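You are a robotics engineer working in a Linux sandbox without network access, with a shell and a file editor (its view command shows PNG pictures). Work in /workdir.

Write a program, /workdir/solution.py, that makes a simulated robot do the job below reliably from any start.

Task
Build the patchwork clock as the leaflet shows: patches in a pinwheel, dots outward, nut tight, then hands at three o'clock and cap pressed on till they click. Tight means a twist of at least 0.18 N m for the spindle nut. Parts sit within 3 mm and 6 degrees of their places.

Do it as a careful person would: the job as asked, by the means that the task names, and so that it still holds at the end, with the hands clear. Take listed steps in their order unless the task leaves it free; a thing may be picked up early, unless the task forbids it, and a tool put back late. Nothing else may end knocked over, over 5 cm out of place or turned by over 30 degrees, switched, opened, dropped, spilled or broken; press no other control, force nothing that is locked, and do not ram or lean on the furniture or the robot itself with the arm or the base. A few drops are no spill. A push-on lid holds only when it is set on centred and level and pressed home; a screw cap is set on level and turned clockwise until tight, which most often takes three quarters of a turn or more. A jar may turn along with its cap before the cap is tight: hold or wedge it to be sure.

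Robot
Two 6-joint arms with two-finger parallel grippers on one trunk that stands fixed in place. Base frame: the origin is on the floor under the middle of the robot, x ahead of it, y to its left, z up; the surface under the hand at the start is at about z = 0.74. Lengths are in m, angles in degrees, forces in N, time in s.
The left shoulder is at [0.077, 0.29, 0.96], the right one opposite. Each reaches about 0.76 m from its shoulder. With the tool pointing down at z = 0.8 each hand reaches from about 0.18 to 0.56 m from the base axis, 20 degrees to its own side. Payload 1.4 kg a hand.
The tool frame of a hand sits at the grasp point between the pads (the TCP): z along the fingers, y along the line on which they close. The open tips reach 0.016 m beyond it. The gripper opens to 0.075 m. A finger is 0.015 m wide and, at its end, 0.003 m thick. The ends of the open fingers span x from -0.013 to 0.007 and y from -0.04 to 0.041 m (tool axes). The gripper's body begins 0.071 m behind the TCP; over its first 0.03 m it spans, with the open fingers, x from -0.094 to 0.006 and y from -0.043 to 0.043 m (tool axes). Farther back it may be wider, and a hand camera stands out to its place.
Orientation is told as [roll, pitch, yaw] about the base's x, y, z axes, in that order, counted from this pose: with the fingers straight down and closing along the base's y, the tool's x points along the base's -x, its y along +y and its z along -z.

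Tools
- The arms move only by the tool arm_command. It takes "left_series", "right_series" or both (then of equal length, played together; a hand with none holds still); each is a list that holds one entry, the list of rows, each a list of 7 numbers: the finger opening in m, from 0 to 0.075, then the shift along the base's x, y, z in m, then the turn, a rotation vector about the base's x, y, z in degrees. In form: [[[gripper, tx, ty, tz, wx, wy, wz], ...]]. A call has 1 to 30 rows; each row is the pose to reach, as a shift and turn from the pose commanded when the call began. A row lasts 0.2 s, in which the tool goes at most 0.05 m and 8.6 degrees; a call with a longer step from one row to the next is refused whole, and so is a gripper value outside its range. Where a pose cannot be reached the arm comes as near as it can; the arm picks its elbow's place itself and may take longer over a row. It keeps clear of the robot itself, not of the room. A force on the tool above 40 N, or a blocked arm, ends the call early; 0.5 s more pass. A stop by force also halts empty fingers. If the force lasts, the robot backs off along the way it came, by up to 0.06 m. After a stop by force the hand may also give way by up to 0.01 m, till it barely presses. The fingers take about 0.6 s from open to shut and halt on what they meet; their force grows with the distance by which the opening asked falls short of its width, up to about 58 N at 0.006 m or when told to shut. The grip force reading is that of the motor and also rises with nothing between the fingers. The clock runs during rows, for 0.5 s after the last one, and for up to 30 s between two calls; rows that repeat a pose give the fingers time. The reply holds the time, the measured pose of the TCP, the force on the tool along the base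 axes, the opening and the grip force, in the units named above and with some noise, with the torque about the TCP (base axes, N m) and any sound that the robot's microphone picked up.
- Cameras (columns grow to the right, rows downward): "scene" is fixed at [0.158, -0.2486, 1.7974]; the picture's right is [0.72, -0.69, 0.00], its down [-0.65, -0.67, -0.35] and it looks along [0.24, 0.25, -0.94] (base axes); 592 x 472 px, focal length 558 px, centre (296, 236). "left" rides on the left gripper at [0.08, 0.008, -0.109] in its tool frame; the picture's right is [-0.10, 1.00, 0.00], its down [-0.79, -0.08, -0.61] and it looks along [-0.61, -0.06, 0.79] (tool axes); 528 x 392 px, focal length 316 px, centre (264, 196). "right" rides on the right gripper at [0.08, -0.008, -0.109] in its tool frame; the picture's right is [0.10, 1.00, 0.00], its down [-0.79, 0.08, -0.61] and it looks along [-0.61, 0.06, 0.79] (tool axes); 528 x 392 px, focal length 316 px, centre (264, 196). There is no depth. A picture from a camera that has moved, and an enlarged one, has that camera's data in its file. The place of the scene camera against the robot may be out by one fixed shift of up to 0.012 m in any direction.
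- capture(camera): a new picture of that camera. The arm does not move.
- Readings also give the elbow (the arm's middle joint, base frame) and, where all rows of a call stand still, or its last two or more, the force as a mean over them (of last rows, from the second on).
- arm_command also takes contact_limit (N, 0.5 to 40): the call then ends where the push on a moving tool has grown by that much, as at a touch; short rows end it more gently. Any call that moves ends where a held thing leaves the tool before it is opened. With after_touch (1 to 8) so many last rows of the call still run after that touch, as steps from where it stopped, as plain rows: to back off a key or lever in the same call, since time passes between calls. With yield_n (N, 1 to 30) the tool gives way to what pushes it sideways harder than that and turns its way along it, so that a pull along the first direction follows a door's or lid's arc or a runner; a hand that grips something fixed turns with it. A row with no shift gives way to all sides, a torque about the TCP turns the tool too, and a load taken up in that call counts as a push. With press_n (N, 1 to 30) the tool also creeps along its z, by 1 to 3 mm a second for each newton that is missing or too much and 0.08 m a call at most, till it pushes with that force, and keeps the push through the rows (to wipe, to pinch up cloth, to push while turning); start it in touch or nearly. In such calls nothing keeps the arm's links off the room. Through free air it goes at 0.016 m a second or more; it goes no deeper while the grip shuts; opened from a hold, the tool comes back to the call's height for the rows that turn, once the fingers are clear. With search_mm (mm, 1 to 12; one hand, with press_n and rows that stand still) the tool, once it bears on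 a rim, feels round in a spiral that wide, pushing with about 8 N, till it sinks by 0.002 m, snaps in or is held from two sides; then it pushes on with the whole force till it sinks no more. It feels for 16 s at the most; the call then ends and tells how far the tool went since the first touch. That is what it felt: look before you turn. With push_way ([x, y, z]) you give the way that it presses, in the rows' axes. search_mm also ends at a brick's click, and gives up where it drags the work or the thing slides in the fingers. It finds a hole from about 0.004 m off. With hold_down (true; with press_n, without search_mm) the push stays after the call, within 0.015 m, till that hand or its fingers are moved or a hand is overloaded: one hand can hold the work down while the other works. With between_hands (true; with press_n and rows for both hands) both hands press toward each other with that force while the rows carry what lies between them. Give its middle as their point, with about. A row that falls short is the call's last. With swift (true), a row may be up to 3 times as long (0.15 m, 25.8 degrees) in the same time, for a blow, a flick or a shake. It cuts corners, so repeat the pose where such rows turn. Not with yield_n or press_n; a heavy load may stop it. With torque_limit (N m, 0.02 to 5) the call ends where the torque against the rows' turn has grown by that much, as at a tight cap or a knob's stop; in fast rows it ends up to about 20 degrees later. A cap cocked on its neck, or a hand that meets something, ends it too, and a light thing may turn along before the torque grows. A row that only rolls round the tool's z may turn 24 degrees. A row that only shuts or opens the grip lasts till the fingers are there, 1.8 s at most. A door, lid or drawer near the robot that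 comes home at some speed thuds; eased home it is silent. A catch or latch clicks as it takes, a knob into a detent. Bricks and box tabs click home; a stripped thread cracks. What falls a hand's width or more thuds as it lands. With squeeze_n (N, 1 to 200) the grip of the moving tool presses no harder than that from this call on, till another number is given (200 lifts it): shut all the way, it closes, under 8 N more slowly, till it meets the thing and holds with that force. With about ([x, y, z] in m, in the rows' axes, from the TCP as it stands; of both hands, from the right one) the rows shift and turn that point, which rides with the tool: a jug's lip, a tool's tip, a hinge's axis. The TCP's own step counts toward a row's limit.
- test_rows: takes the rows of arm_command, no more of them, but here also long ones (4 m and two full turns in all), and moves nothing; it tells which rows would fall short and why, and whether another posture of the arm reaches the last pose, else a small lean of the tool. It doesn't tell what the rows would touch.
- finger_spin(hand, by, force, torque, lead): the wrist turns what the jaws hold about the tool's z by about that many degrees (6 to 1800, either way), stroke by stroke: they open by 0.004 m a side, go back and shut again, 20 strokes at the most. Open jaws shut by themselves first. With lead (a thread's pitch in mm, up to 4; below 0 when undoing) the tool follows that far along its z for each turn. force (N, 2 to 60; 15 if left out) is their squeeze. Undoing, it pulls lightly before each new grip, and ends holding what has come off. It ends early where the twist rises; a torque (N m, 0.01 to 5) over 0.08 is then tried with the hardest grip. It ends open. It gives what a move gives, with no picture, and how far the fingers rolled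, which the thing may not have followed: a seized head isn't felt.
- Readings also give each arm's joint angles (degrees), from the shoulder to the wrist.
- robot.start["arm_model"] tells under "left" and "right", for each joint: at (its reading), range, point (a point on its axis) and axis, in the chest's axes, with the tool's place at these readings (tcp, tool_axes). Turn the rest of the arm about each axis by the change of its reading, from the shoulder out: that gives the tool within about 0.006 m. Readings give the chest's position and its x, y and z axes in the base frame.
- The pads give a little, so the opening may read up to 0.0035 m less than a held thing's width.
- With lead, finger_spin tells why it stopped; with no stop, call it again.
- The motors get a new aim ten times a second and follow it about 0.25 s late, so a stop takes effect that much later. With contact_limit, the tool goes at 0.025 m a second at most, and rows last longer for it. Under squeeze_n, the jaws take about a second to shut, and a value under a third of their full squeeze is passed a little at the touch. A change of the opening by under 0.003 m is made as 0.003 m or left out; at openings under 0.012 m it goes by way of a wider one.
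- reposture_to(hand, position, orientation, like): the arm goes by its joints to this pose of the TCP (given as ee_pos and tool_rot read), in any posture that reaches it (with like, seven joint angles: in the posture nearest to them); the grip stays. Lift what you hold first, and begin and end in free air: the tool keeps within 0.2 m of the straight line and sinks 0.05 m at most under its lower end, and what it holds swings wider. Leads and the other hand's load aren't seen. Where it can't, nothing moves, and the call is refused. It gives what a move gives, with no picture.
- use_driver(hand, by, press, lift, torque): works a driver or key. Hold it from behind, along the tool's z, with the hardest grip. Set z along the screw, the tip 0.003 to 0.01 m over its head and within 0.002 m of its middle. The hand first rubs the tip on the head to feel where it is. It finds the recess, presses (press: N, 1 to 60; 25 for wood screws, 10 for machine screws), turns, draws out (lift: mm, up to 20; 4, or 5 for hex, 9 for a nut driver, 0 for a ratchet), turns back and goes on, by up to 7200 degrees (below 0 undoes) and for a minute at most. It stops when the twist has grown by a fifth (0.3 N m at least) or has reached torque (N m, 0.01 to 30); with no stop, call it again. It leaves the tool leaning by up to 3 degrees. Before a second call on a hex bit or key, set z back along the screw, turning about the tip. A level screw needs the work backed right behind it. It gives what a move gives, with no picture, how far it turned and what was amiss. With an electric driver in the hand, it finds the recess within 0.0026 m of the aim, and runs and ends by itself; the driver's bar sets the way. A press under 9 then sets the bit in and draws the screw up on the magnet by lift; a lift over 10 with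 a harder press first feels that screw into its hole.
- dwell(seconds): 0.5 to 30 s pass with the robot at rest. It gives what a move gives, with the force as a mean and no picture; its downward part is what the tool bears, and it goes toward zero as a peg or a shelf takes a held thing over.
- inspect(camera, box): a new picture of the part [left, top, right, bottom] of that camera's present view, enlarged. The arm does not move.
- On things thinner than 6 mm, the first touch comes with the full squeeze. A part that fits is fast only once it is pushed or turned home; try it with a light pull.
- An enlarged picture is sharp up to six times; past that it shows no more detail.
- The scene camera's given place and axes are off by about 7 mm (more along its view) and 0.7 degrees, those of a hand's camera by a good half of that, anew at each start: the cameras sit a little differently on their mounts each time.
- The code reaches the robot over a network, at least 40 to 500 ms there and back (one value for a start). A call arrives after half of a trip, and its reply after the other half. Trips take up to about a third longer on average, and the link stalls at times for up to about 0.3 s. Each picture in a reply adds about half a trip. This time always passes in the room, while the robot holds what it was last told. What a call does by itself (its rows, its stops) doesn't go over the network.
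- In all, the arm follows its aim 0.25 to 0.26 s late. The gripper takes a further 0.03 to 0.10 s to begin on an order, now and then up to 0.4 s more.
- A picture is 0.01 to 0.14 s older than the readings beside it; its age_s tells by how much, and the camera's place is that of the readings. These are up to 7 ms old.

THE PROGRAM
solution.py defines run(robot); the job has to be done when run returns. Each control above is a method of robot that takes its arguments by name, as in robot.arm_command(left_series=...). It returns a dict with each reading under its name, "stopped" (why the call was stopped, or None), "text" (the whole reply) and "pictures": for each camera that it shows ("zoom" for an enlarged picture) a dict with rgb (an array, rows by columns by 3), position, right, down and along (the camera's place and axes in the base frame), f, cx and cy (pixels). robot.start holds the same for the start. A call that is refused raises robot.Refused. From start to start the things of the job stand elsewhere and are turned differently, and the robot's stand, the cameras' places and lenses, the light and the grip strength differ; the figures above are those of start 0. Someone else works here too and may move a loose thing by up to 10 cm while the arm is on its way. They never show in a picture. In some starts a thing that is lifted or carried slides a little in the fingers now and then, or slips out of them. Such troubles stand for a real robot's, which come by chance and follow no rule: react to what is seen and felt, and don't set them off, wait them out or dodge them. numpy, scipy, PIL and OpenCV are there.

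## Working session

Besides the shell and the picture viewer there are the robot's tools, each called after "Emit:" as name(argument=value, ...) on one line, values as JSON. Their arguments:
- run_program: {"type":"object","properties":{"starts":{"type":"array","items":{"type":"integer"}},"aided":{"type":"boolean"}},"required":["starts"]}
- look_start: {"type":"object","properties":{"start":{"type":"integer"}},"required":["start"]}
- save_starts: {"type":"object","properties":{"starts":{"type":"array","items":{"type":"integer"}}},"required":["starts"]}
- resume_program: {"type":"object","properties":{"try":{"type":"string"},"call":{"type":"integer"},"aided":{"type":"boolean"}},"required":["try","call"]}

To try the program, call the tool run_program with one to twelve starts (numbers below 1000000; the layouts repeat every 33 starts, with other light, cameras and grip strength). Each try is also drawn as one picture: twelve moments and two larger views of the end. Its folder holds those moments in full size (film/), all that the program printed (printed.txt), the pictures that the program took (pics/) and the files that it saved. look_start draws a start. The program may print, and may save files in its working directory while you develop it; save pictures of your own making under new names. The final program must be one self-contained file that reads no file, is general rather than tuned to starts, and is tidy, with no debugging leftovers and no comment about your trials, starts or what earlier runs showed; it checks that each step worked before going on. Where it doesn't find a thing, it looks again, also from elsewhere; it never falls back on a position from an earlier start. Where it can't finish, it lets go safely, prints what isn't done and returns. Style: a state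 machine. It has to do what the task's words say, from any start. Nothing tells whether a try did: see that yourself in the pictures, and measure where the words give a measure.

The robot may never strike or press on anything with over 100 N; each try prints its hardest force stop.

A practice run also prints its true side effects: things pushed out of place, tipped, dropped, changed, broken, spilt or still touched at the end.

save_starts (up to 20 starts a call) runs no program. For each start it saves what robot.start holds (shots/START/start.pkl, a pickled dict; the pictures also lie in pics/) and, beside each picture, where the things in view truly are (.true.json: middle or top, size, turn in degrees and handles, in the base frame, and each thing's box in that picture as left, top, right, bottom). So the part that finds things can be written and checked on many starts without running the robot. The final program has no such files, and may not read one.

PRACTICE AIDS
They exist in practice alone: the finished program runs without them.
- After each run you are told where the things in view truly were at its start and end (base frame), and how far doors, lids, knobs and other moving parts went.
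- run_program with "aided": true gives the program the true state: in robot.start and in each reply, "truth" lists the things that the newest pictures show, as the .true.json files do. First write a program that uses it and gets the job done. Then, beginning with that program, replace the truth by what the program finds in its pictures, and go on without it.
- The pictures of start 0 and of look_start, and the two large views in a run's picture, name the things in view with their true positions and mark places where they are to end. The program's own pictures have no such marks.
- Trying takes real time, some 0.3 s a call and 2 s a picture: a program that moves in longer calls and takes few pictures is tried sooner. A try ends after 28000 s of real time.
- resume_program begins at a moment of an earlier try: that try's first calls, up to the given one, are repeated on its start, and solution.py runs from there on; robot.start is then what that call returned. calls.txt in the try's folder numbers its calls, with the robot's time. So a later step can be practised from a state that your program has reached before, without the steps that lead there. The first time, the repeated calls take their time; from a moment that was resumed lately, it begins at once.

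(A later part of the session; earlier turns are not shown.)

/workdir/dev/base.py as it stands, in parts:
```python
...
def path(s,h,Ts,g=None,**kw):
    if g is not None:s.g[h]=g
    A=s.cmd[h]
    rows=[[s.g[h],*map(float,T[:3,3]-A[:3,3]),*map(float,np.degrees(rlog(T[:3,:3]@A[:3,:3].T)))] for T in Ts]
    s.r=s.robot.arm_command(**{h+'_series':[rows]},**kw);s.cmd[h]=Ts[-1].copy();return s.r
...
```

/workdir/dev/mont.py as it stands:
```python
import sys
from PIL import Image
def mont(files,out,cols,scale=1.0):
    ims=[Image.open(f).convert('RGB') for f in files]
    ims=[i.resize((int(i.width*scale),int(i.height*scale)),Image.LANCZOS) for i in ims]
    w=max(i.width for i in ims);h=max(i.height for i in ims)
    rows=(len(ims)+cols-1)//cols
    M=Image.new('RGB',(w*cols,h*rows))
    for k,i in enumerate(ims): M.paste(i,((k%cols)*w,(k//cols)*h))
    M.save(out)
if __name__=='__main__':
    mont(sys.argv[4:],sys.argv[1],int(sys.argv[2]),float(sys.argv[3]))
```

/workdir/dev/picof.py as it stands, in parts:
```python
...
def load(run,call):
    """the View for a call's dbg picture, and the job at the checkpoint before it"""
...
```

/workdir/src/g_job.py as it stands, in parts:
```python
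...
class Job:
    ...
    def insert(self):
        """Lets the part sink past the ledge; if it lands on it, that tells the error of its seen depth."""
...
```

```bash
cd /workdir; grep -n "identify strip" runs/028_start14/trace.txt | head -30; grep -n "board\|strip [0-9] \[" runs/028_start14/trace.txt | head; grep -n "identify strip" runs/028_start23/trace.txt | head -30;  grep -n "board\|strip [0-9] \[" runs/028_start23/trace.txt | head; cat dev/dm.py
```

```text
11:[53] identify strip 1 False 0.74 0.59 57.03 [391.8  124.23 805.28] 36.69
12:[54] identify strip 1 False 0.48 0.87 6.90 [400.56 149.36 753.47] 4.21
13:[56] identify strip 1 False 0.48 1.00 0.74 [405.03 158.35 748.63] 11.82
14:[57] identify strip 1 False 0.49 1.00 0.40 [405.26 158.77 748.27] 11.61
15:[58] identify strip 1 False 0.92 1.00 4.91 [ 554.21 -136.68  751.02] 0.42
16:[59] identify strip 2 False 0.86 1.00 4.52 [ 551.16 -192.36  750.69] 0.88
22:[69] identify strip 3 False 0.78 0.71 15.06 [683.8  -71.81 763.73] 37.88
23:[70] identify strip 4 False 0.91 0.97 0.88 [ 546.45 -305.45  747.24] 1.54
28:[88] identify strip 3 False 0.65 1.00 1.61 [ 692.9  -113.76  754.44] 42.31
241:[336] identify strip 3 False 0.85 0.40 5.21 [709.65 167.31 756.15] 57.46
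242:[336] identify strip 3 True 0.83 0.39 3.26 [704.91 173.9  758.54] 122.58
243:[337] identify strip 3 False 0.77 1.00 -5.06 [709.02 -64.82 745.8 ] 41.07
244:[337] identify strip 3 True 0.64 1.00 12.10 [693.47 -78.57 768.74] 140.93
252:[341] identify strip 3 False 0.76 1.00 -4.36 [708.33 -66.15 746.42] 41.09
253:[341] identify strip 3 True 0.62 1.00 11.69 [694.14 -79.03 768.3 ] 140.77
261:[345] identify strip 3 False 0.44 1.00 6.85 [669.78 133.69 761.57] 58.25
262:[345] identify strip 3 True 0.47 1.00 -2.75 [678.04 156.49 756.12] 126.92
263:[346] identify strip 3 False 0.76 1.00 -4.38 [707.75 -66.53 746.46] 41.80
264:[346] identify strip 3 True 0.63 1.00 12.97 [695.22 -79.08 767.47] 139.89
272:[350] identify strip 3 False 0.61 1.00 8.47 [693.34 -77.52 758.43] 40.11
273:[350] identify strip 3 True 0.75 1.00 -5.37 [714.46 -66.1  751.56] 138.41
281:[354] identify strip 3 False 0.59 1.00 11.62 [688.69 -79.1  761.96] 39.65
282:[354] identify strip 3 True 0.63 1.00 11.55 [693.75 -79.18 768.3 ] 140.39
290:[358] identify strip 3 False 0.66 1.00 14.73 [686.79 -71.74 763.14] 38.88
291:[358] identify strip 3 True 0.63 1.00 10.76 [694.46 -78.93 767.41] 140.23
299:[362] identify strip 3 False 0.75 1.00 -0.85 [704.42 -67.54 749.34] 36.57
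300:[362] identify strip 3 True 0.64 1.00 10.80 [694.93 -78.67 767.39] 140.18
308:[366] identify strip 3 False 0.80 1.00 -5.74 [709.23 -65.86 745.16] 41.67
309:[366] identify strip 3 True 0.77 1.00 -5.68 [714.53 -65.61 751.27] 138.35
317:[370] identify strip 3 False 0.77 1.00 -4.34 [707.69 -66.37 746.48] 41.54
30:[89] board 177.26398 -3 [472. 252. 746.]
31:[89] board 300.51837 -4 [ 478. -216.  746.]
33:[89]     strip 1 [ 554.21 -136.68  753.05] -3.59 0.00
34:[89]     strip 2 [ 551.16 -192.36  753.05] -3.82 0.00
35:[89]     strip 3 [ 693.61 -113.74  753.61] -71.03 42.31
36:[89]     strip 4 [ 546.45 -305.45  753.05] -3.46 0.00
11:[53] identify strip 1 False 0.81 1.00 -13.80 [ 522.14 -158.83  732.91] 2.78
16:[62] identify strip 2 False 0.43 1.00 32.16 [404.6  117.77 781.67] 27.74
17:[63] identify strip 2 False 0.39 0.88 2.03 [419.83 151.96 751.09] 38.21
18:[64] identify strip 2 False 0.94 1.00 1.02 [ 579.72 -134.42  747.29] 1.06
19:[65] identify strip 3 False 0.59 0.85 22.01 [327.93  23.54 773.06] 45.29
20:[66] identify strip 4 False 0.88 0.82 2.36 [ 526.31 -219.38  748.5 ] 0.94
200:[283] identify strip 3 True 0.38 0.67 15.61 [339.04   4.54 766.65] 27.11
205:[294] identify strip 3 False 0.46 0.98 50.13 [422.66  40.3  797.93] 25.73
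206:[294] identify strip 3 True 0.95 0.59 25.59 [427.49  28.24 771.72] 0.90
207:[299] identify strip 3 False 0.84 0.18 23.44 [393.32  74.74 769.53] 0.75
208:[299] identify strip 3 True 0.89 0.18 23.46 [393.57  74.68 769.59] 1.07
209:[309] identify strip 3 False 0.86 0.17 0.26 [ 578.05 -286.96  746.67] 3.24
210:[309] identify strip 3 True 0.87 0.17 10.58 [ 589.3  -275.29  757.92] 5.42
211:[318] identify strip 3 False 0.93 0.58 24.74 [394.09  74.35 770.95] 0.80
212:[318] identify strip 3 True 0.94 0.43 24.53 [394.16  74.24 770.72] 0.75
213:[319] identify strip 3 False 0.55 0.15 21.09 [429.25  27.86 768.94] 7.02
214:[319] identify strip 3 True 0.71 0.62 26.19 [431.91  30.11 772.92] 3.93
215:[320] identify strip 3 True 0.31 0.69 -6.34 [740.26  81.09 762.27] 91.18
216:[321] identify strip 3 False 0.37 0.78 43.06 [693.49  90.64 791.41] 9.22
217:[327] identify strip 3 False 0.86 0.48 3.67 [699.75 -91.39 752.44] 40.79
218:[327] identify strip 3 True 0.49 1.00 12.04 [693.88 -58.52 765.89] 140.07
220:[328] identify strip 3 True 0.24 0.64 20.96 [428.63  24.38 768.79] 7.19
222:[330] identify strip 3 False 0.86 0.76 3.73 [ 574.11 -288.21  750.27] 2.17
223:[330] identify strip 3 True 0.86 0.76 3.79 [ 574.05 -288.18  750.35] 2.20
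267:[385] identify strip 4 False 0.62 0.34 14.55 [670.11 -83.87 761.97] 11.52
268:[385] identify strip 4 True 0.92 0.43 16.51 [665.91 -93.9  772.64] 102.91
269:[386] identify strip 4 False 0.86 0.57 -0.53 [ 483.1  -278.56  746.46] 5.16
270:[386] identify strip 4 True 0.89 0.56 4.01 [ 480.92 -277.85  750.23] 1.61
274:[391] identify strip 4 False 0.47 0.60 8.89 [668.28 140.04 758.48] 43.00
275:[391] identify strip 4 True 0.46 0.57 7.68 [674.47 144.53 755.48] 16.88
32:[90] board 174.45425 -1 [488. 248. 746.]
33:[90] board 204.71725 -3 [ 476. -202.  746.]
35:[90]     strip 1 [ 522.14 -158.83  747.96] 4.36 0.00
36:[90]     strip 2 [ 579.72 -134.42  753.05] 63.75 0.00
37:[90]     strip 3 [328.03  24.27 773.8 ] -17.04 45.29
38:[90]     strip 4 [ 526.31 -219.38  753.05] 18.70 0.00
import sys,glob,os
from mont import mont
# dm.py rundir from to [pattern] [step]
d=glob.glob('/workdir/runs/'+sys.argv[1])[0];a,b=int(sys.argv[2]),int(sys.argv[3]);pat=sys.argv[4] if len(sys.argv)>4 else ''
F=[f for f in sorted(glob.glob(d+'/dbg/*.jpg')) if a<=int(os.path.basename(f).split('_')[0])<=b and pat in os.path.basename(f)]
n=int(sys.argv[5]) if len(sys.argv)>5 else 9
if len(F)>n: F=[F[round(i*(len(F)-1)/(n-1))] for i in range(n)]
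mont(F,'/workdir/dev/m1.png',3 if n<=9 else 4,1.0 if n<=9 else .75)
```

```bash
cd /workdir; python3 dev/dm.py 028_start14 50 90 '' 12
```

```text
(no output)
```

View /workdir/dev/m1.png

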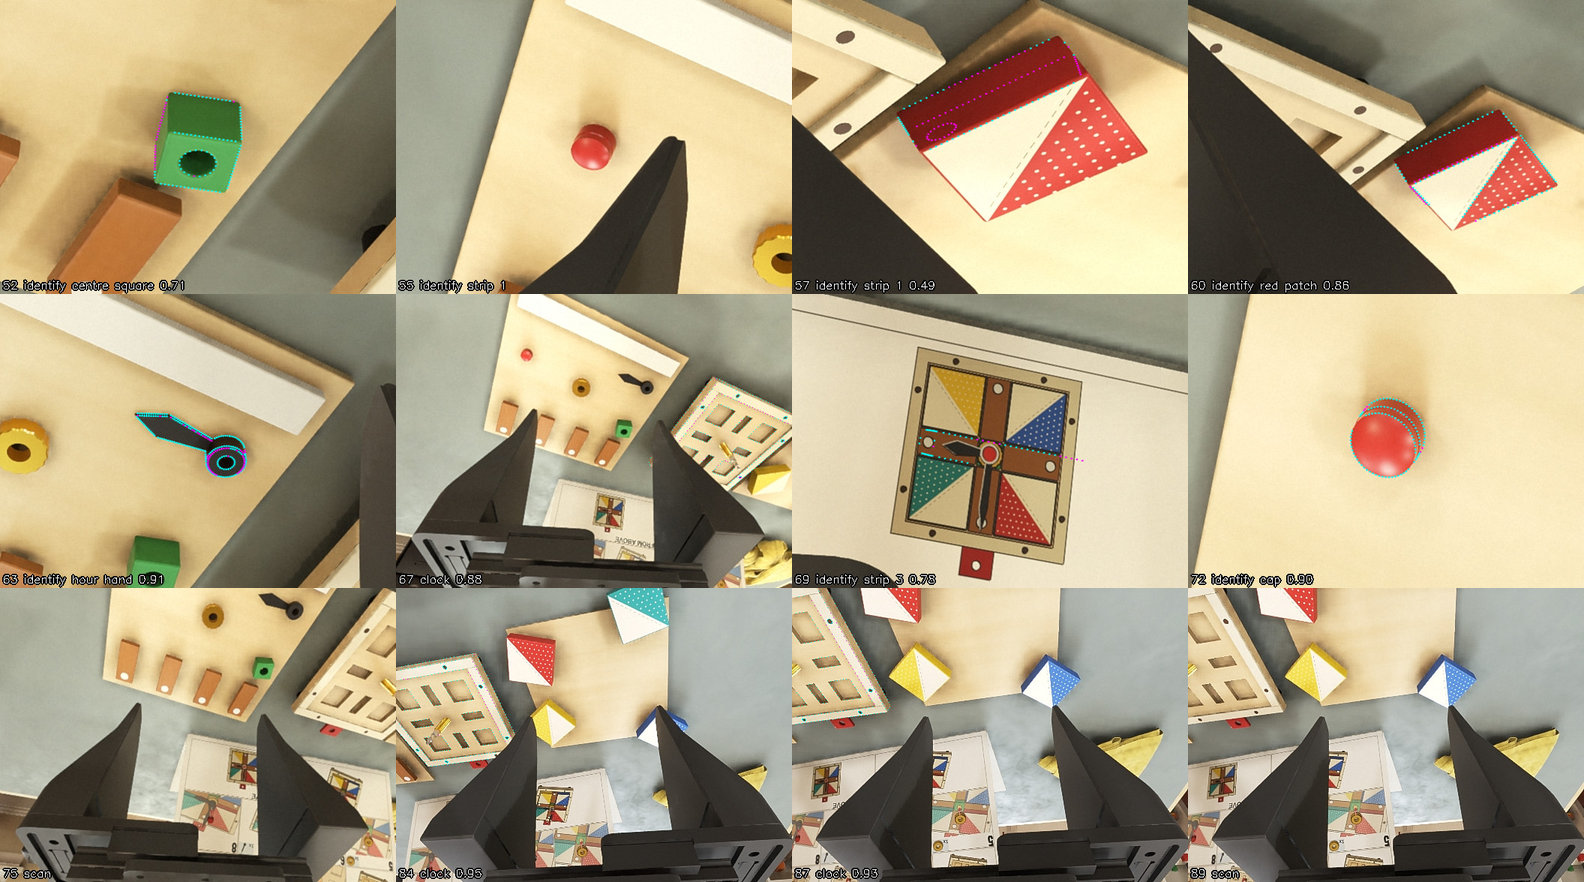

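```bash
cd /workdir; python3 - <<'E'
import pickle,numpy as np,cv2
ims=[]
for n in (14,23,31,4,20,29):
    s=pickle.load(open(f'shots/{n}/start.pkl','rb'));p=s['pictures']['scene']
    xs,ys=np.meshgrid(np.arange(900,150,-1.5),np.arange(600,-600,-1.5),indexing='ij')
    P=np.stack([xs,ys,np.full_like(xs,740)],-1)/1000-np.array(p['position'])
    d=P@np.array(p['along']);u=p['f']*(P@np.array(p['right']))/d+p['cx'];v=p['f']*(P@np.array(p['down']))/d+p['cy']
    im=cv2.remap(np.array(p['rgb'],np.uint8),u.astype('f'),v.astype('f'),cv2.INTER_CUBIC)
    for x in (200,300,400,500,600,700,800):
        r=int((900-x)/1.5);im[r,::4]=(255,0,0);cv2.putText(im,str(x),(0,r),0,.4,(255,0,0))
    cv2.putText(im,str(n),(700,30),0,1,(255,0,0));ims.append(im)
cv2.imwrite('dev/m1.png',np.vstack([np.hstack(ims[i:i+2]) for i in (0,2,4)])[...,::-1])
E
```

```text
(no output)
```

View /workdir/dev/m1.png

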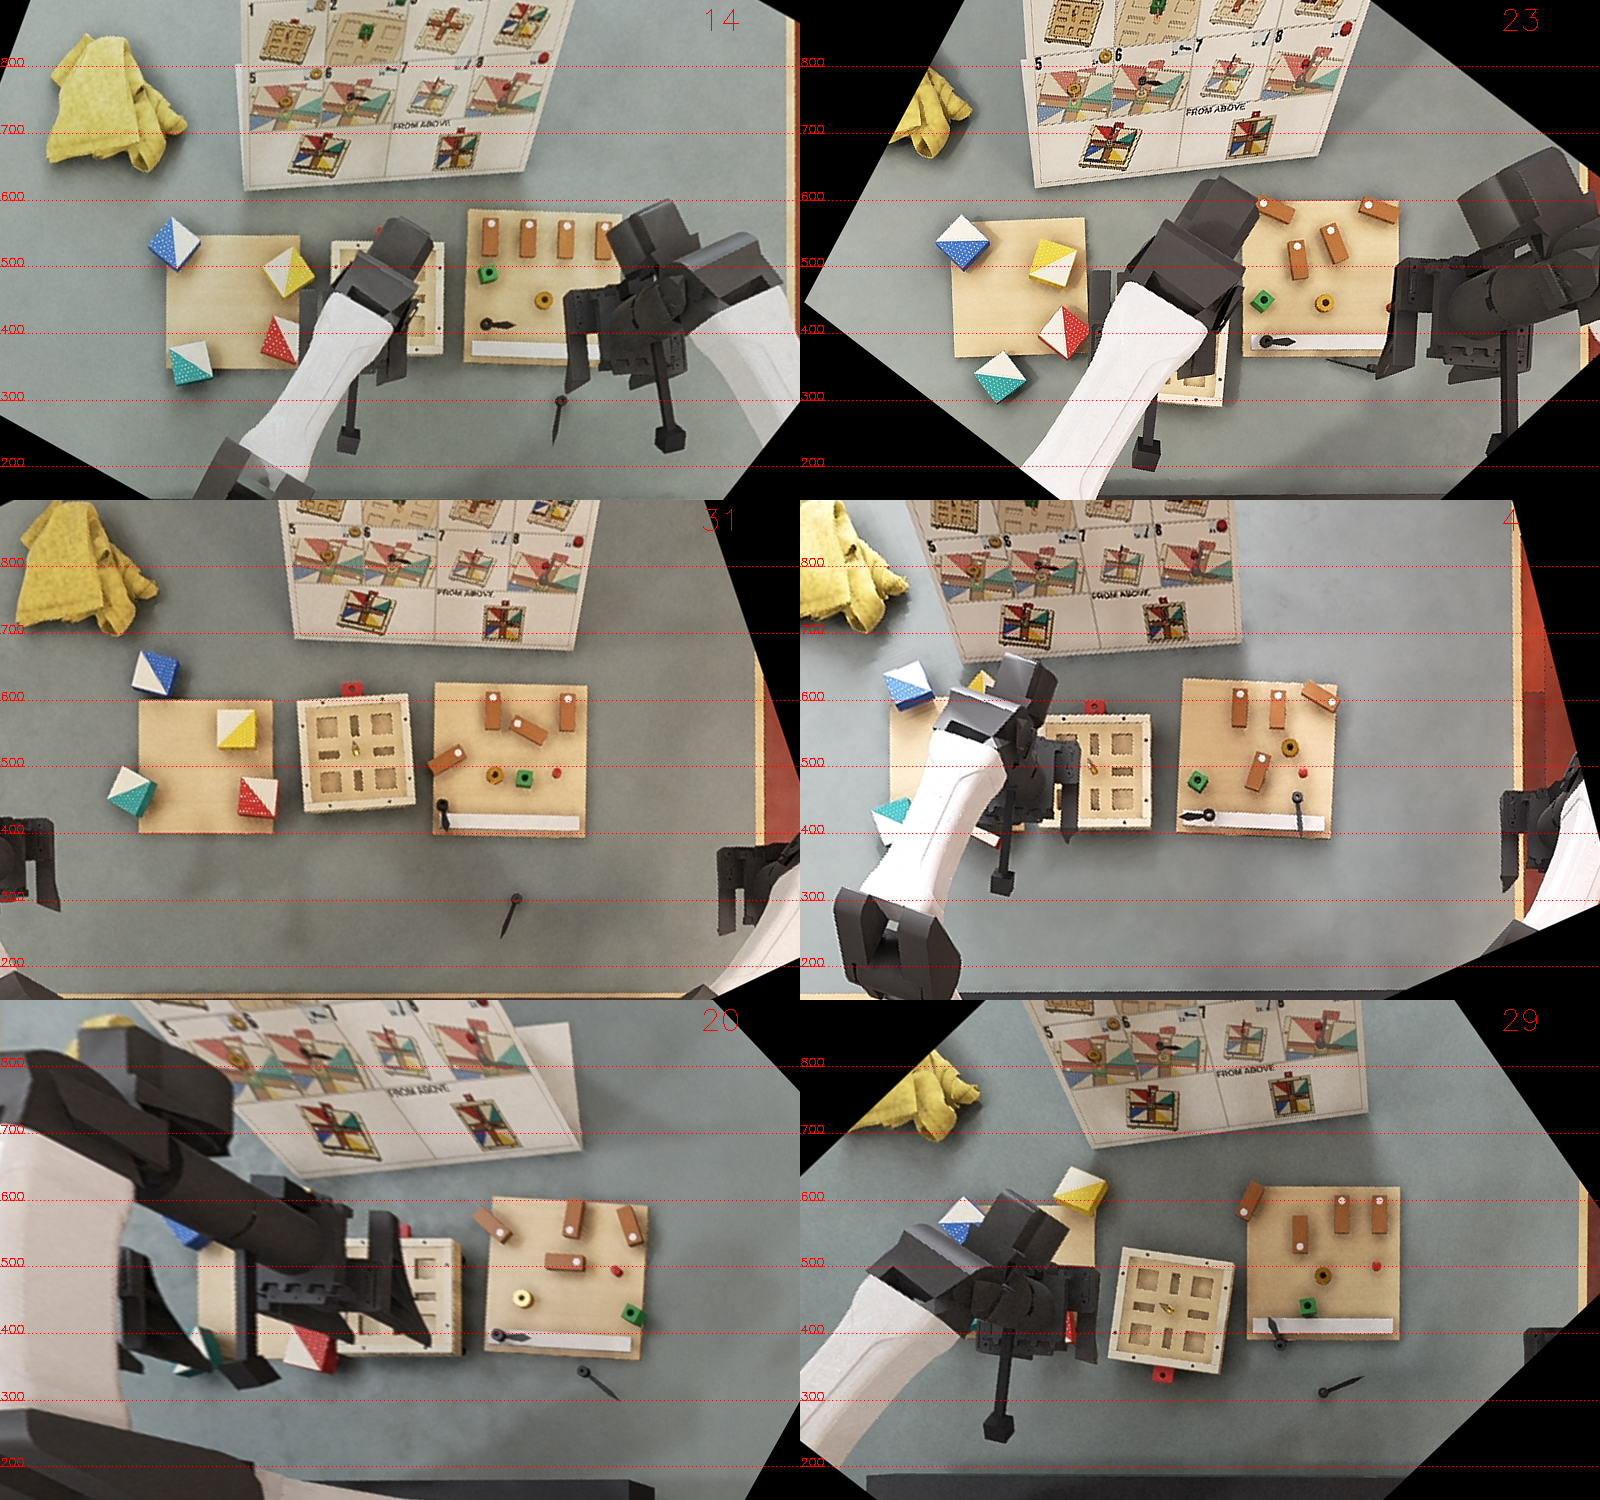

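```bash
cd /workdir; grep -n "PART minute" runs/028_start12/trace.txt | head -3; awk '/PART minute/{f=1} f' runs/028_start12/trace.txt | grep -v "steer\|STATE\|TEXT" | cut -c1-200 | head -70; grep "board" runs/028_start12/trace.txt; cat dev/picof.py dev/dv.py
```

```text
761:[1013] PART minute hand 1
767:[1013] PART minute hand 2
778:[1028] PART minute hand 3
[1013] PART minute hand 1
[1013] plan none
[1013] TROUBLE there is no way to take the minute hand
[1013] PART minute hand 2
[1019] identify minute hand False 0.63 0.81 34.45 [358.    32.32 796.57] 33.65
[1019] identify minute hand True 0.57 0.75 45.86 [401.12  41.81 790.16] 32.90
[1020] identify cap False 0.91 1.00 3.36 [ 449.96 -227.39  743.4 ] 0.33
[1020] plan left 0.59 open 31.70 [-0.26  0.   17.89] q [-26.31  29.36 117.47  11.69 -24.66  65.75] pitch 6.00
[1027] identify minute hand False 0.79 0.70 29.51 [355.9  114.25 776.74] 65.50
[1027] identify minute hand True 0.79 0.70 29.51 [355.9  114.25 776.74] 65.50
[1028] PART minute hand 3
[1028] plan left 10.54 open 20.92 [ 8.27 -9.    6.99] q [-46.41  36.53 105.06  35.02  17.73 -43.32] pitch -12.33
[1031] approach 0.56 [ 0.    0.    0.   -1.23  9.51  4.74] [1.17 1.74 0.78 0.   0.   0.  ] 4.14
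[1064] TROUBLE the left arm does not get to where it should
[1065] PART minute hand 4
[1069] identify minute hand False 0.96 0.80 0.22 [ 351.43 -209.04  740.36] 0.26
[1069] identify minute hand True 0.96 0.80 0.03 [ 351.49 -209.4   740.13] 0.22
[1069] plan none
[1069] TROUBLE there is no way to take the minute hand
[1069] PART minute hand 5
[1075] identify minute hand False 0.63 0.66 42.89 [349.22  26.9  800.24] 33.10
[1075] identify minute hand True 0.64 0.66 46.79 [392.17  39.99 790.94] 31.58
[1077] identify minute hand False 0.85 1.00 -0.43 [ 350.28 -212.48  739.62] 0.40
[1077] identify minute hand True 0.85 1.00 -0.37 [ 350.25 -212.5   739.69] 0.40
[1077] plan none
[1077] TROUBLE there is no way to take the minute hand
[1077] PART minute hand 6
[1081] identify minute hand False 0.67 1.00 50.07 [384.76  34.97 794.53] 34.24
[1081] identify minute hand True 0.54 0.35 22.58 [356.78  -6.95 770.53] 87.49
[1081] plan left 1.37 open 31.89 [-0.24 -0.11 17.89] q [-30.13  28.78 112.93  12.64 -34.16 -52.58] pitch 6.00
[1088] identify minute hand False 0.94 1.00 1.05 [ 352.09 -211.1   741.06] 0.09
[1088] identify minute hand True 0.94 1.00 1.04 [ 352.09 -211.15  741.05] 0.08
[1089] PART minute hand 7
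[1089] plan right 16.52 open 21.88 [ 3.33  0.71 18.43] q [  7.86  21.55 137.48   4.97  26.79  55.94] pitch 30.00
[1094] approach 0.78 [ 0.    0.    0.   -0.   -0.    0.12] [-1.8   0.02 -2.2  -1.08  0.43  0.  ] 11.40
[1127] TROUBLE the right arm does not get to where it should
[1128] PART minute hand 8
[1132] identify minute hand False 0.59 0.59 37.68 [403.75  53.95 781.59] 29.85
[1132] identify minute hand True 0.65 0.35 94.34 [325.33 -37.06 847.81] 52.01
[1134] identify minute hand False 0.84 1.00 -1.07 [ 350.36 -211.85  739.03] 0.75
[1134] identify minute hand True 0.84 1.00 -1.08 [ 350.36 -211.85  739.03] 0.74
[1134] plan left 22.25 open 21.70 [-5.06  0.   17.59] q [-54.02  77.63  33.25  46.77 -37.9  -61.02] pitch 42.00
[1140] approach 0.84 [ 0.    0.    0.   -0.   -0.    0.05] [ 3.85 -2.69  4.02 -0.72  0.06 -0.  ] 11.40
[1148] TROUBLE a straight move is out of reach
[1149] PART minute hand 9
[1156] identify minute hand False 0.62 0.77 38.13 [358.77  32.85 795.83] 35.11
[1156] identify minute hand True 0.61 0.80 36.46 [358.48  31.58 796.73] 34.77
[1156] plan left 1.49 open 31.89 [-0.24  0.11 17.89] q [-27.12  28.95 117.45   7.21 -27.36  36.04] pitch 6.00
[1163] identify minute hand False 0.91 1.00 0.16 [ 352.33 -211.33  740.21] 0.33
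[1163] identify minute hand True 0.91 1.00 0.45 [ 352.18 -210.73  740.5 ] 0.34
[1164] PART minute hand 10
[1164] plan left 17.01 open 21.89 [-3.08 -1.44 18.43] q [-58.49  72.1   41.84  37.98 -17.55 -33.83] pitch 30.00
[1167] approach 0.92 [ 0.    0.    0.   -0.    0.   -0.27] [-0.8  -3.13  3.91 -1.03 -0.13 -0.  ] 11.71
[1200] TROUBLE the left arm does not get to where it should
[1201] PART minute hand 11
[1208] identify minute hand False 0.72 0.40 28.66 [383.42  66.77 772.78] 31.50
[1208] identify minute hand True 0.63 0.71 37.62 [358.82  30.88 797.39] 34.36
[1208] plan left 2.11 open 31.70 [-0.26  0.   17.89] q [-26.41  29.22 117.76  10.2  -25.19  62.28] pitch 6.00
[1215] identify minute hand False 0.40 0.85 93.43 [339.89   9.37 841.35] 86.32
[1215] identify minute hand True 0.45 0.77 62.65 [357.18  -4.86 814.63] 134.87
[1216] identify minute hand False 0.54 0.79 64.19 [365.83 -10.65 815.51] 119.25
[1216] identify minute hand True 0.43 0.94 -9.98 [500.96 -63.55 738.04] 90.73
[1217] identify minute hand False 0.66 0.87 34.28 [335.93  17.79 785.1 ] 113.46
[1217] identify minute hand True 0.66 0.87 34.28 [335.93  17.79 785.1 ] 113.46
[1218] identify minute hand False 0.57 0.44 -13.95 [355.88  37.59 733.01] 61.12
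[1218] identify minute hand True 0.59 0.46 -15.10 [353.08  29.75 738.92] 67.15
[1219] identify minute hand False 0.50 0.73 41.86 [424.22  42.43 789.74] 86.37
[1219] identify minute hand True 0.50 0.73 41.86 [424.22  42.43 789.74] 86.37
[1220] PART minute hand 12
[1220] plan none
[94] board 203.26784 -4 [442. 272. 746.]
[94] board 285.4947 1 [ 472. -176.  746.]
from dv import *
from g_job import *
import json
from PIL import Image
def load(run,call):
    """the View for a call's dbg picture, and the job at the checkpoint before it"""
    d=glob.glob('/workdir/runs/'+run)[0];j=cv2.imread(sorted(glob.glob(f'{d}/dbg/{call:04d}_*'))[0],cv2.IMREAD_REDUCED_COLOR_8).astype(float)
    calls=[l.split()[-1] for l in open(d+'/calls.txt')];first=int(open(d+'/calls.txt').readline().split()[0])
    F=[f for f in sorted(glob.glob(d+'/pics/*.png'),key=lambda f:int(os.path.basename(f).split('_')[0]))]
    k=len(F)-1-sum(c in('capture','inspect') for c in calls[call-first+1:])
    f=min(F[max(k-2,0):k+3],key=lambda f:np.abs(cv2.resize(cv2.imread(f),j.shape[1::-1],interpolation=cv2.INTER_AREA)-j).mean()+.01*(f!=F[k]))
    p=json.load(open(f[:-4]+'.json'));p['rgb']=np.array(Image.open(f).convert('RGB'))
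    cks=sorted(glob.glob(d+'/ck/*.pkl'));job,_=restore([c for c in cks if int(os.path.basename(c)[:4])<=call][-1],None)
    return p,job
def view_of(p,job,name,width=75):
    arm=[a for a in job.arms if a.name==name][0];s=pickle.load(open('/workdir/shots/0/start.pkl','rb'))
    m0=inv(toolp(s,name))@campose(s['pictures'][name]);arm.q=inverse(arm.side,campose(p)@inv(m0));arm.width=width
    return arm._view(p)
import os
os.environ['OPENBLAS_NUM_THREADS']='1';os.environ['OMP_NUM_THREADS']='1'
import sys,pickle,glob,time
sys.path.insert(0,'/workdir/src')
from c_vision import *
from plot import *
np.set_printoptions(precision=2,suppress=True,linewidth=200)
def campose(p):
    R=np.array([p['right'],p['down'],p['along']]).T
    u,_,v=np.linalg.svd(R);return pose(u@v,np.array(p['position'])*1000)
def toolp(r,h):
    a,b,c=r[h+'_tool_rot'];return pose(rz(c)@ry(b)@rx(a)@DOWN,np.array(r[h+'_ee_pos'])*1000)
def mkview(p):
    C=campose(p);h=p['cam']
    return View(p,C,gripper_hulls(p['r'][h+'_grip_width']*1000,inv(C)@toolp(p['r'],h)))
def overlay(fit,size=300,text='',gain=1,e=None):
    v=fit.view;e=e or fit.edges
    if len(e.pixels)==0: return cv2.resize(v.rgb,(size,size))
    lo,hi=e.pixels.min(0),e.pixels.max(0);c=(lo+hi)/2;s=size/((hi-lo).max()*1.2+8);o=c-size/2/s
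    im=cv2.warpAffine(v.rgb,np.c_[np.eye(2),-o]*s,(size,size),flags=cv2.INTER_CUBIC)
    if gain!=1: im=(255*(im/255.)**gain).astype(np.uint8)
    for u,q,d in zip((e.pixels-o)*s,e.quality,e.offset):
        cv2.circle(im,tuple(int(x) for x in np.rint(u*8)),6,(0,255,255) if q>.15 and abs(d)<1.5*fit.noise else (255,0,255),-1,cv2.LINE_AA,3)
    cv2.putText(im,f'{fit.score:.2f} '+text,(3,14),0,.45,(0,0,0),3);cv2.putText(im,f'{fit.score:.2f} '+text,(3,14),0,.45,(255,255,255));return im
def kept(f):
    d=pickle.load(open(f,'rb'));p=d['view'];v=View(p,p['camera'],[Hull(*h) for h in p['gripper']]);v.blockers=[Hull(*h) for h in p['blockers']];d['view']=v;return d
```

```bash
cd /workdir; python3 - <<'E'
import sys,glob
sys.path.insert(0,'dev')
from mont import mont
F=[sorted(glob.glob(f'runs/028_start12/dbg/{c:04d}_*'))[0] for c in (1019,1027,1030,1069,1081,1093,1126,1166,1199) if glob.glob(f'runs/028_start12/dbg/{c:04d}_*')]
print(F)
mont(F,'/workdir/dev/m1.png',3,1.0)
E
dev/tr 028_start12 1094 1128 steer 120
```

```text
['runs/028_start12/dbg/1019_91_identify-minute-hand.jpg', 'runs/028_start12/dbg/1027_96_identify-minute-hand.jpg', 'runs/028_start12/dbg/1069_16_identify-minute-hand.jpg', 'runs/028_start12/dbg/1081_22_identify-minute-hand.jpg', 'runs/028_start12/dbg/1126_44_minute-hand.jpg', 'runs/028_start12/dbg/1199_76_minute-hand.jpg']
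[1096] steer [2.37 -0.14 0.46 -0.48 -0.65 0.22]
[1098] steer [0.79 0.11 0.18 -0.42 -0.3 0.22]
[1100] steer [1. 3.94 -4.62 0.01 -0.47 1.16]
[1102] steer [-1.61 1.35 -4.8 -0.84 0. 0.96]
[1104] steer [-1.77 -7.29 -5.05 -3.31 0.06 0.19]
[1106] steer [-1.7 -7.49 -4.65 -1.12 0.67 -1.07]
[1108] steer [-1.78 -7.31 -4.58 -1.02 0.64 -1.04]
[1110] steer [-1.85 -6.66 -4.61 -0.89 0.62 -0.97]
[1112] steer [-1.94 -5.97 -4.62 -0.71 0.51 -0.9]
[1114] steer [-1.97 -5.28 -4.63 -0.5 0.4 -0.84]
[1116] steer [-2.03 -4.91 -4.59 -0.38 0.37 -0.8]
[1118] steer [-2.08 -5.01 -4.57 -0.39 0.39 -0.83]
[1120] steer [-2.27 -5.53 -4.61 -0.49 0.36 -0.87]
[1122] steer [-2.31 -5.39 -4.61 -0.47 0.37 -0.85]
[1124] steer [-2.4 -5.29 -4.6 -0.47 0.37 -0.82]
[1126] steer [-2.42 -4.72 -4.59 -0.28 0.29 -0.78]
```

View /workdir/dev/m1.png

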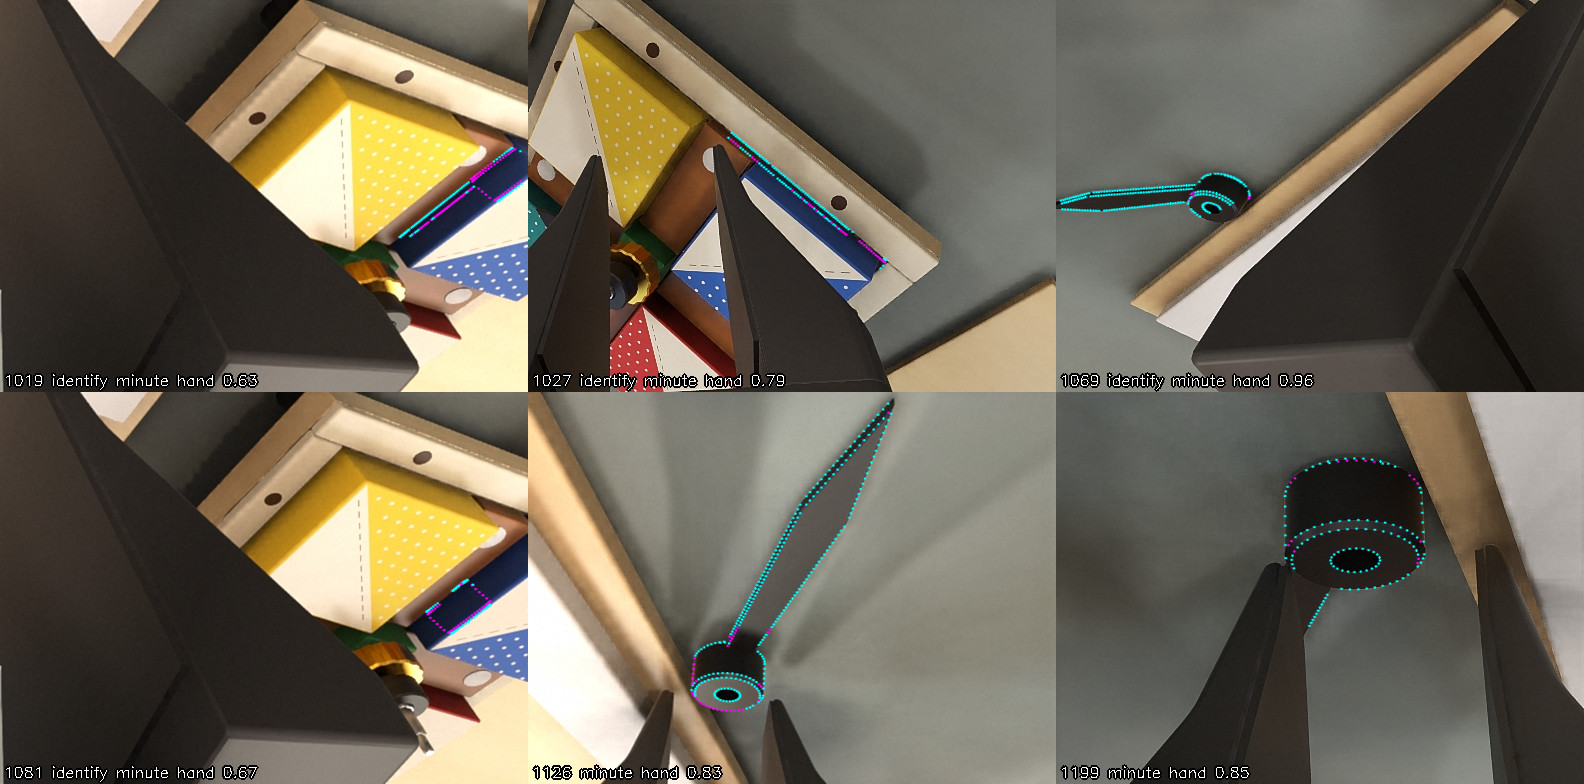

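```bash
cd /workdir; dev/tr 028_start11 1155 1215 'steer|plan|approach|TROUBLE|held' 130 | head -30; dev/tr 028_start17 1135 1195 'steer|plan|approach|TROUBLE|held' 130 | head -30; dev/tr 028_start9 535 625 'PART|TROUBLE|seating|RESULT' 130;  dev/tr 028_start24 925 980 'PART|TROUBLE|seat|RESULT|held' 150 | tail -22; python3 - <<'E'
import sys,glob,os
sys.path.insert(0,'dev')
from mont import mont
def at(r,c): return [f for f in sorted(glob.glob(f'runs/028_start{r}/dbg/*')) if int(os.path.basename(f)[:4])<=c][-1]
F=[at(11,1170),at(11,1196),at(17,1174),at(9,558),at(9,613),at(24,948),at(24,975)]+sorted(glob.glob('runs/028_start9/dbg/0558*'))[:1]+sorted(glob.glob('runs/028_start24/dbg/0975*'))[:1]
mont(F,'/workdir/dev/m1.png',3,1.0)
E
```

```text
[1155] STATE plan t 1722.50
[1155] plan left 0.49 open 31.70 [-0.26 -0. 17.89] q [-62.24 53.31 77.79 44.84 -3.19 -30.05] pitch 6.00
[1155] STATE approach t 1722.50
[1160] approach 0.61 [0. 0. 0.77 -4.46 3.4 1.1] [-1.37 0.89 5.19 0. 0. 0.] 0.00
[1162] steer [-3.12 -6.72 5.5 -1.29 -0.24 0.09]
[1164] steer [0.27 -0.55 3.76 0.59 -1.49 0.27]
[1166] steer [-1.01 0.68 -3.38 1.09 -1.06 0.31]
[1168] steer [-1.16 1.32 -2.98 1.27 -1.09 0.31]
[1170] steer [-2.91 1.88 -4.37 0.65 0.29 -0.11]
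[1172] steer [-1.37 1.08 -2.69 0.48 -0.29 -0.06]
[1174] steer [-0.5 0.44 -1.88 0.47 -0.54 0.04]
[1176] steer [-0.52 0.33 -2.01 0.5 -0.52 0.04]
[1178] steer [-0.56 0.11 -2.26 0.5 -0.5 0.05]
[1180] steer [-0.55 0.07 -2.3 0.51 -0.49 0.05]
[1182] steer [-0.55 0.13 -2.26 0.5 -0.52 0.04]
[1184] steer [-0.54 0.14 -2.23 0.5 -0.51 0.05]
[1186] steer [-0.55 0.09 -2.26 0.5 -0.51 0.05]
[1188] steer [-0.55 0.1 -2.25 0.5 -0.5 0.05]
[1190] steer [-0.58 -0.02 -2.4 0.46 -0.53 0.05]
[1192] steer [-0.62 -0.24 -2.62 0.43 -0.57 0.06]
[1194] steer [-0.62 -0.33 -2.73 0.44 -0.54 0.08]
[1196] steer [-0.61 -0.17 -2.54 0.45 -0.54 0.07]
[1197] TROUBLE the left arm does not get to where it should
[1204] STATE plan t 1789.30
[1204] plan left 1.06 open 31.89 [-0.24 -0.11 17.89] q [-60.9 54.24 76.02 44.97 -0.74 -5.59] pitch 6.00
[1204] STATE approach t 1789.30
[1209] approach 0.92 [0. 0. -0. -0. -0. -0.09] [-1.73 -3.57 4.21 -0.84 -0.25 -0.] 0.00
[1211] steer [-2.23 2.5 -1.46 0.62 0.25 0.22]
[1213] steer [1.6 0.07 -1.79 0.22 -0.74 0.34]
[1215] steer [-0.32 0.96 -1.62 0.34 -0.23 0.28]
[1136] steer [1.34 -0.93 2.31 -0.12 0.39 0.43]
[1139] steer [-0.73 -9.94 -14.42 0.8 0.19 -0.01]
[1141] steer [-5.56 38.72 5.93 1.11 1.56 0.89]
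[1144] steer [5.59 2.76 1.46 0.41 -0.9 1.24]
[1147] steer [1.01 3.21 0.02 0.09 0.8 1.35]
[1149] steer [1.8 -10.02 -8.2 -0.02 0.89 1.15]
[1151] steer [0.01 -18.61 -8.43 -0.34 -0.22 -0.65]
[1154] steer [-2.33 -4.99 -0.17 -2.77 -0.14 -2.01]
[1157] steer [-1.54 -16.13 -7.82 -2.86 0. -0.1]
[1160] steer [-1.62 -13.33 -5.75 -2.84 -0.23 -1.37]
[1163] steer [-1.75 -12.18 -5.03 -2.94 -0.1 -0.86]
[1165] steer [-2.04 -8.09 -2.38 -2.78 -0.08 -0.65]
[1168] steer [-2.06 -9.69 -3.37 -2.49 -0.41 -0.58]
[1171] steer [-1.99 -10.13 -3.68 -2.35 -0.36 -0.74]
[1174] steer [-1.97 -9.45 -3.35 -2.1 -0.15 -1.12]
[1175] TROUBLE the left arm does not get to where it should
[1180] STATE plan t 1458.90
[1180] plan left 6.48 open 31.89 [5.83 -2.72 17.68] q [-54. 62.89 71.32 49.32 -29.68 88.5] pitch -30.00
[1180] STATE approach t 1458.90
[1183] approach 0.90 [0. 0. 0. 0. 0. -0.02] [-1.58 -4.2 1.81 -0.43 0.68 -0.] 0.00
[1185] steer [-2.62 5.71 -0.23 1.03 0.68 -0.1]
[1187] steer [0.86 -1.15 0.92 -0.91 -0.16 0.07]
[1189] steer [-0.49 1.58 -4.19 0.91 -0.62 -0.5]
[1191] steer [-0.01 -1.18 0.07 -0.35 0.69 0.23]
[1193] steer [-0.35 0.34 -0.57 0.12 0.77 0.3]
[540] RESULT strip 4 True 0.96 0.78 [-0.25 0.05 0.31 0.35 -0.23 0.7]
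[540] PART red patch 1
[554] seating left 0.23 open 72.35 [40.5 40.5 0.]
[558] TROUBLE the clock is not where it was
[563] seating left 0.21 open 72.32 [40.5 40.5 0.]
[567] TROUBLE the clock is not where it was
[572] seating left 0.22 open 72.33 [40.5 40.5 0.]
[576] TROUBLE the clock is not where it was
[587] PART red patch 5
[609] seating left 3.15 open 72.36 [40.5 40.5 0.]
[613] TROUBLE the clock is not where it was
[618] seating left 3.09 open 72.35 [40.5 40.5 0.]
[925] RESULT blue patch True 0.80 0.88 [-0.3 -0.04 0.94 -0.12 0.55 0.07]
[925] PART nut 1
[941] held 0.86 0.79 [-0.19 0.12 0. -0.4 -1.07 0.19] w 23.00
[941] seating right 2.71 open 41.53 [0. 0. 18.]
[944] held 0.89 0.79 [0.03 0.01 -0.07 0.14 -0.09 -0.06] w 23.00
[946] held 0.88 0.79 [0.02 0. -0.02 -0.05 0. 0.02] w 23.00
[946] seat [11.99 -2.06 -51.71 0.2 -0.61 -0.] ledge 37.00 gap 14.71 aside 12.65 F [-0.1 -0.8 -0.6]
[948] seat [2. -3.57 -61.55 -1.2 1.16 0.] ledge 37.00 gap 24.55 aside 4.07 F [-7.1 -4.1 0.]
[948] TROUBLE a straight move is out of reach
[949] held 0.90 0.78 [-0.15 -0. 0.22 0.05 -0.14 -0.02] w 23.00
[949] seating none
[955] PART nut 3
[971] held 0.90 0.76 [-0.24 0.01 0.25 -0.97 -0.06 0.45] w 23.00
[971] seating left 1.95 open 41.73 [0. 0. 18.]
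[974] held 0.90 0.76 [-0.01 -0.14 0.04 0.95 1.43 -0.47] w 23.00
[975] TROUBLE the clock is not where it was
[980] held 0.80 0.76 [0.22 -0.01 -0.42 0.16 0.02 -0.08] w 23.00
```

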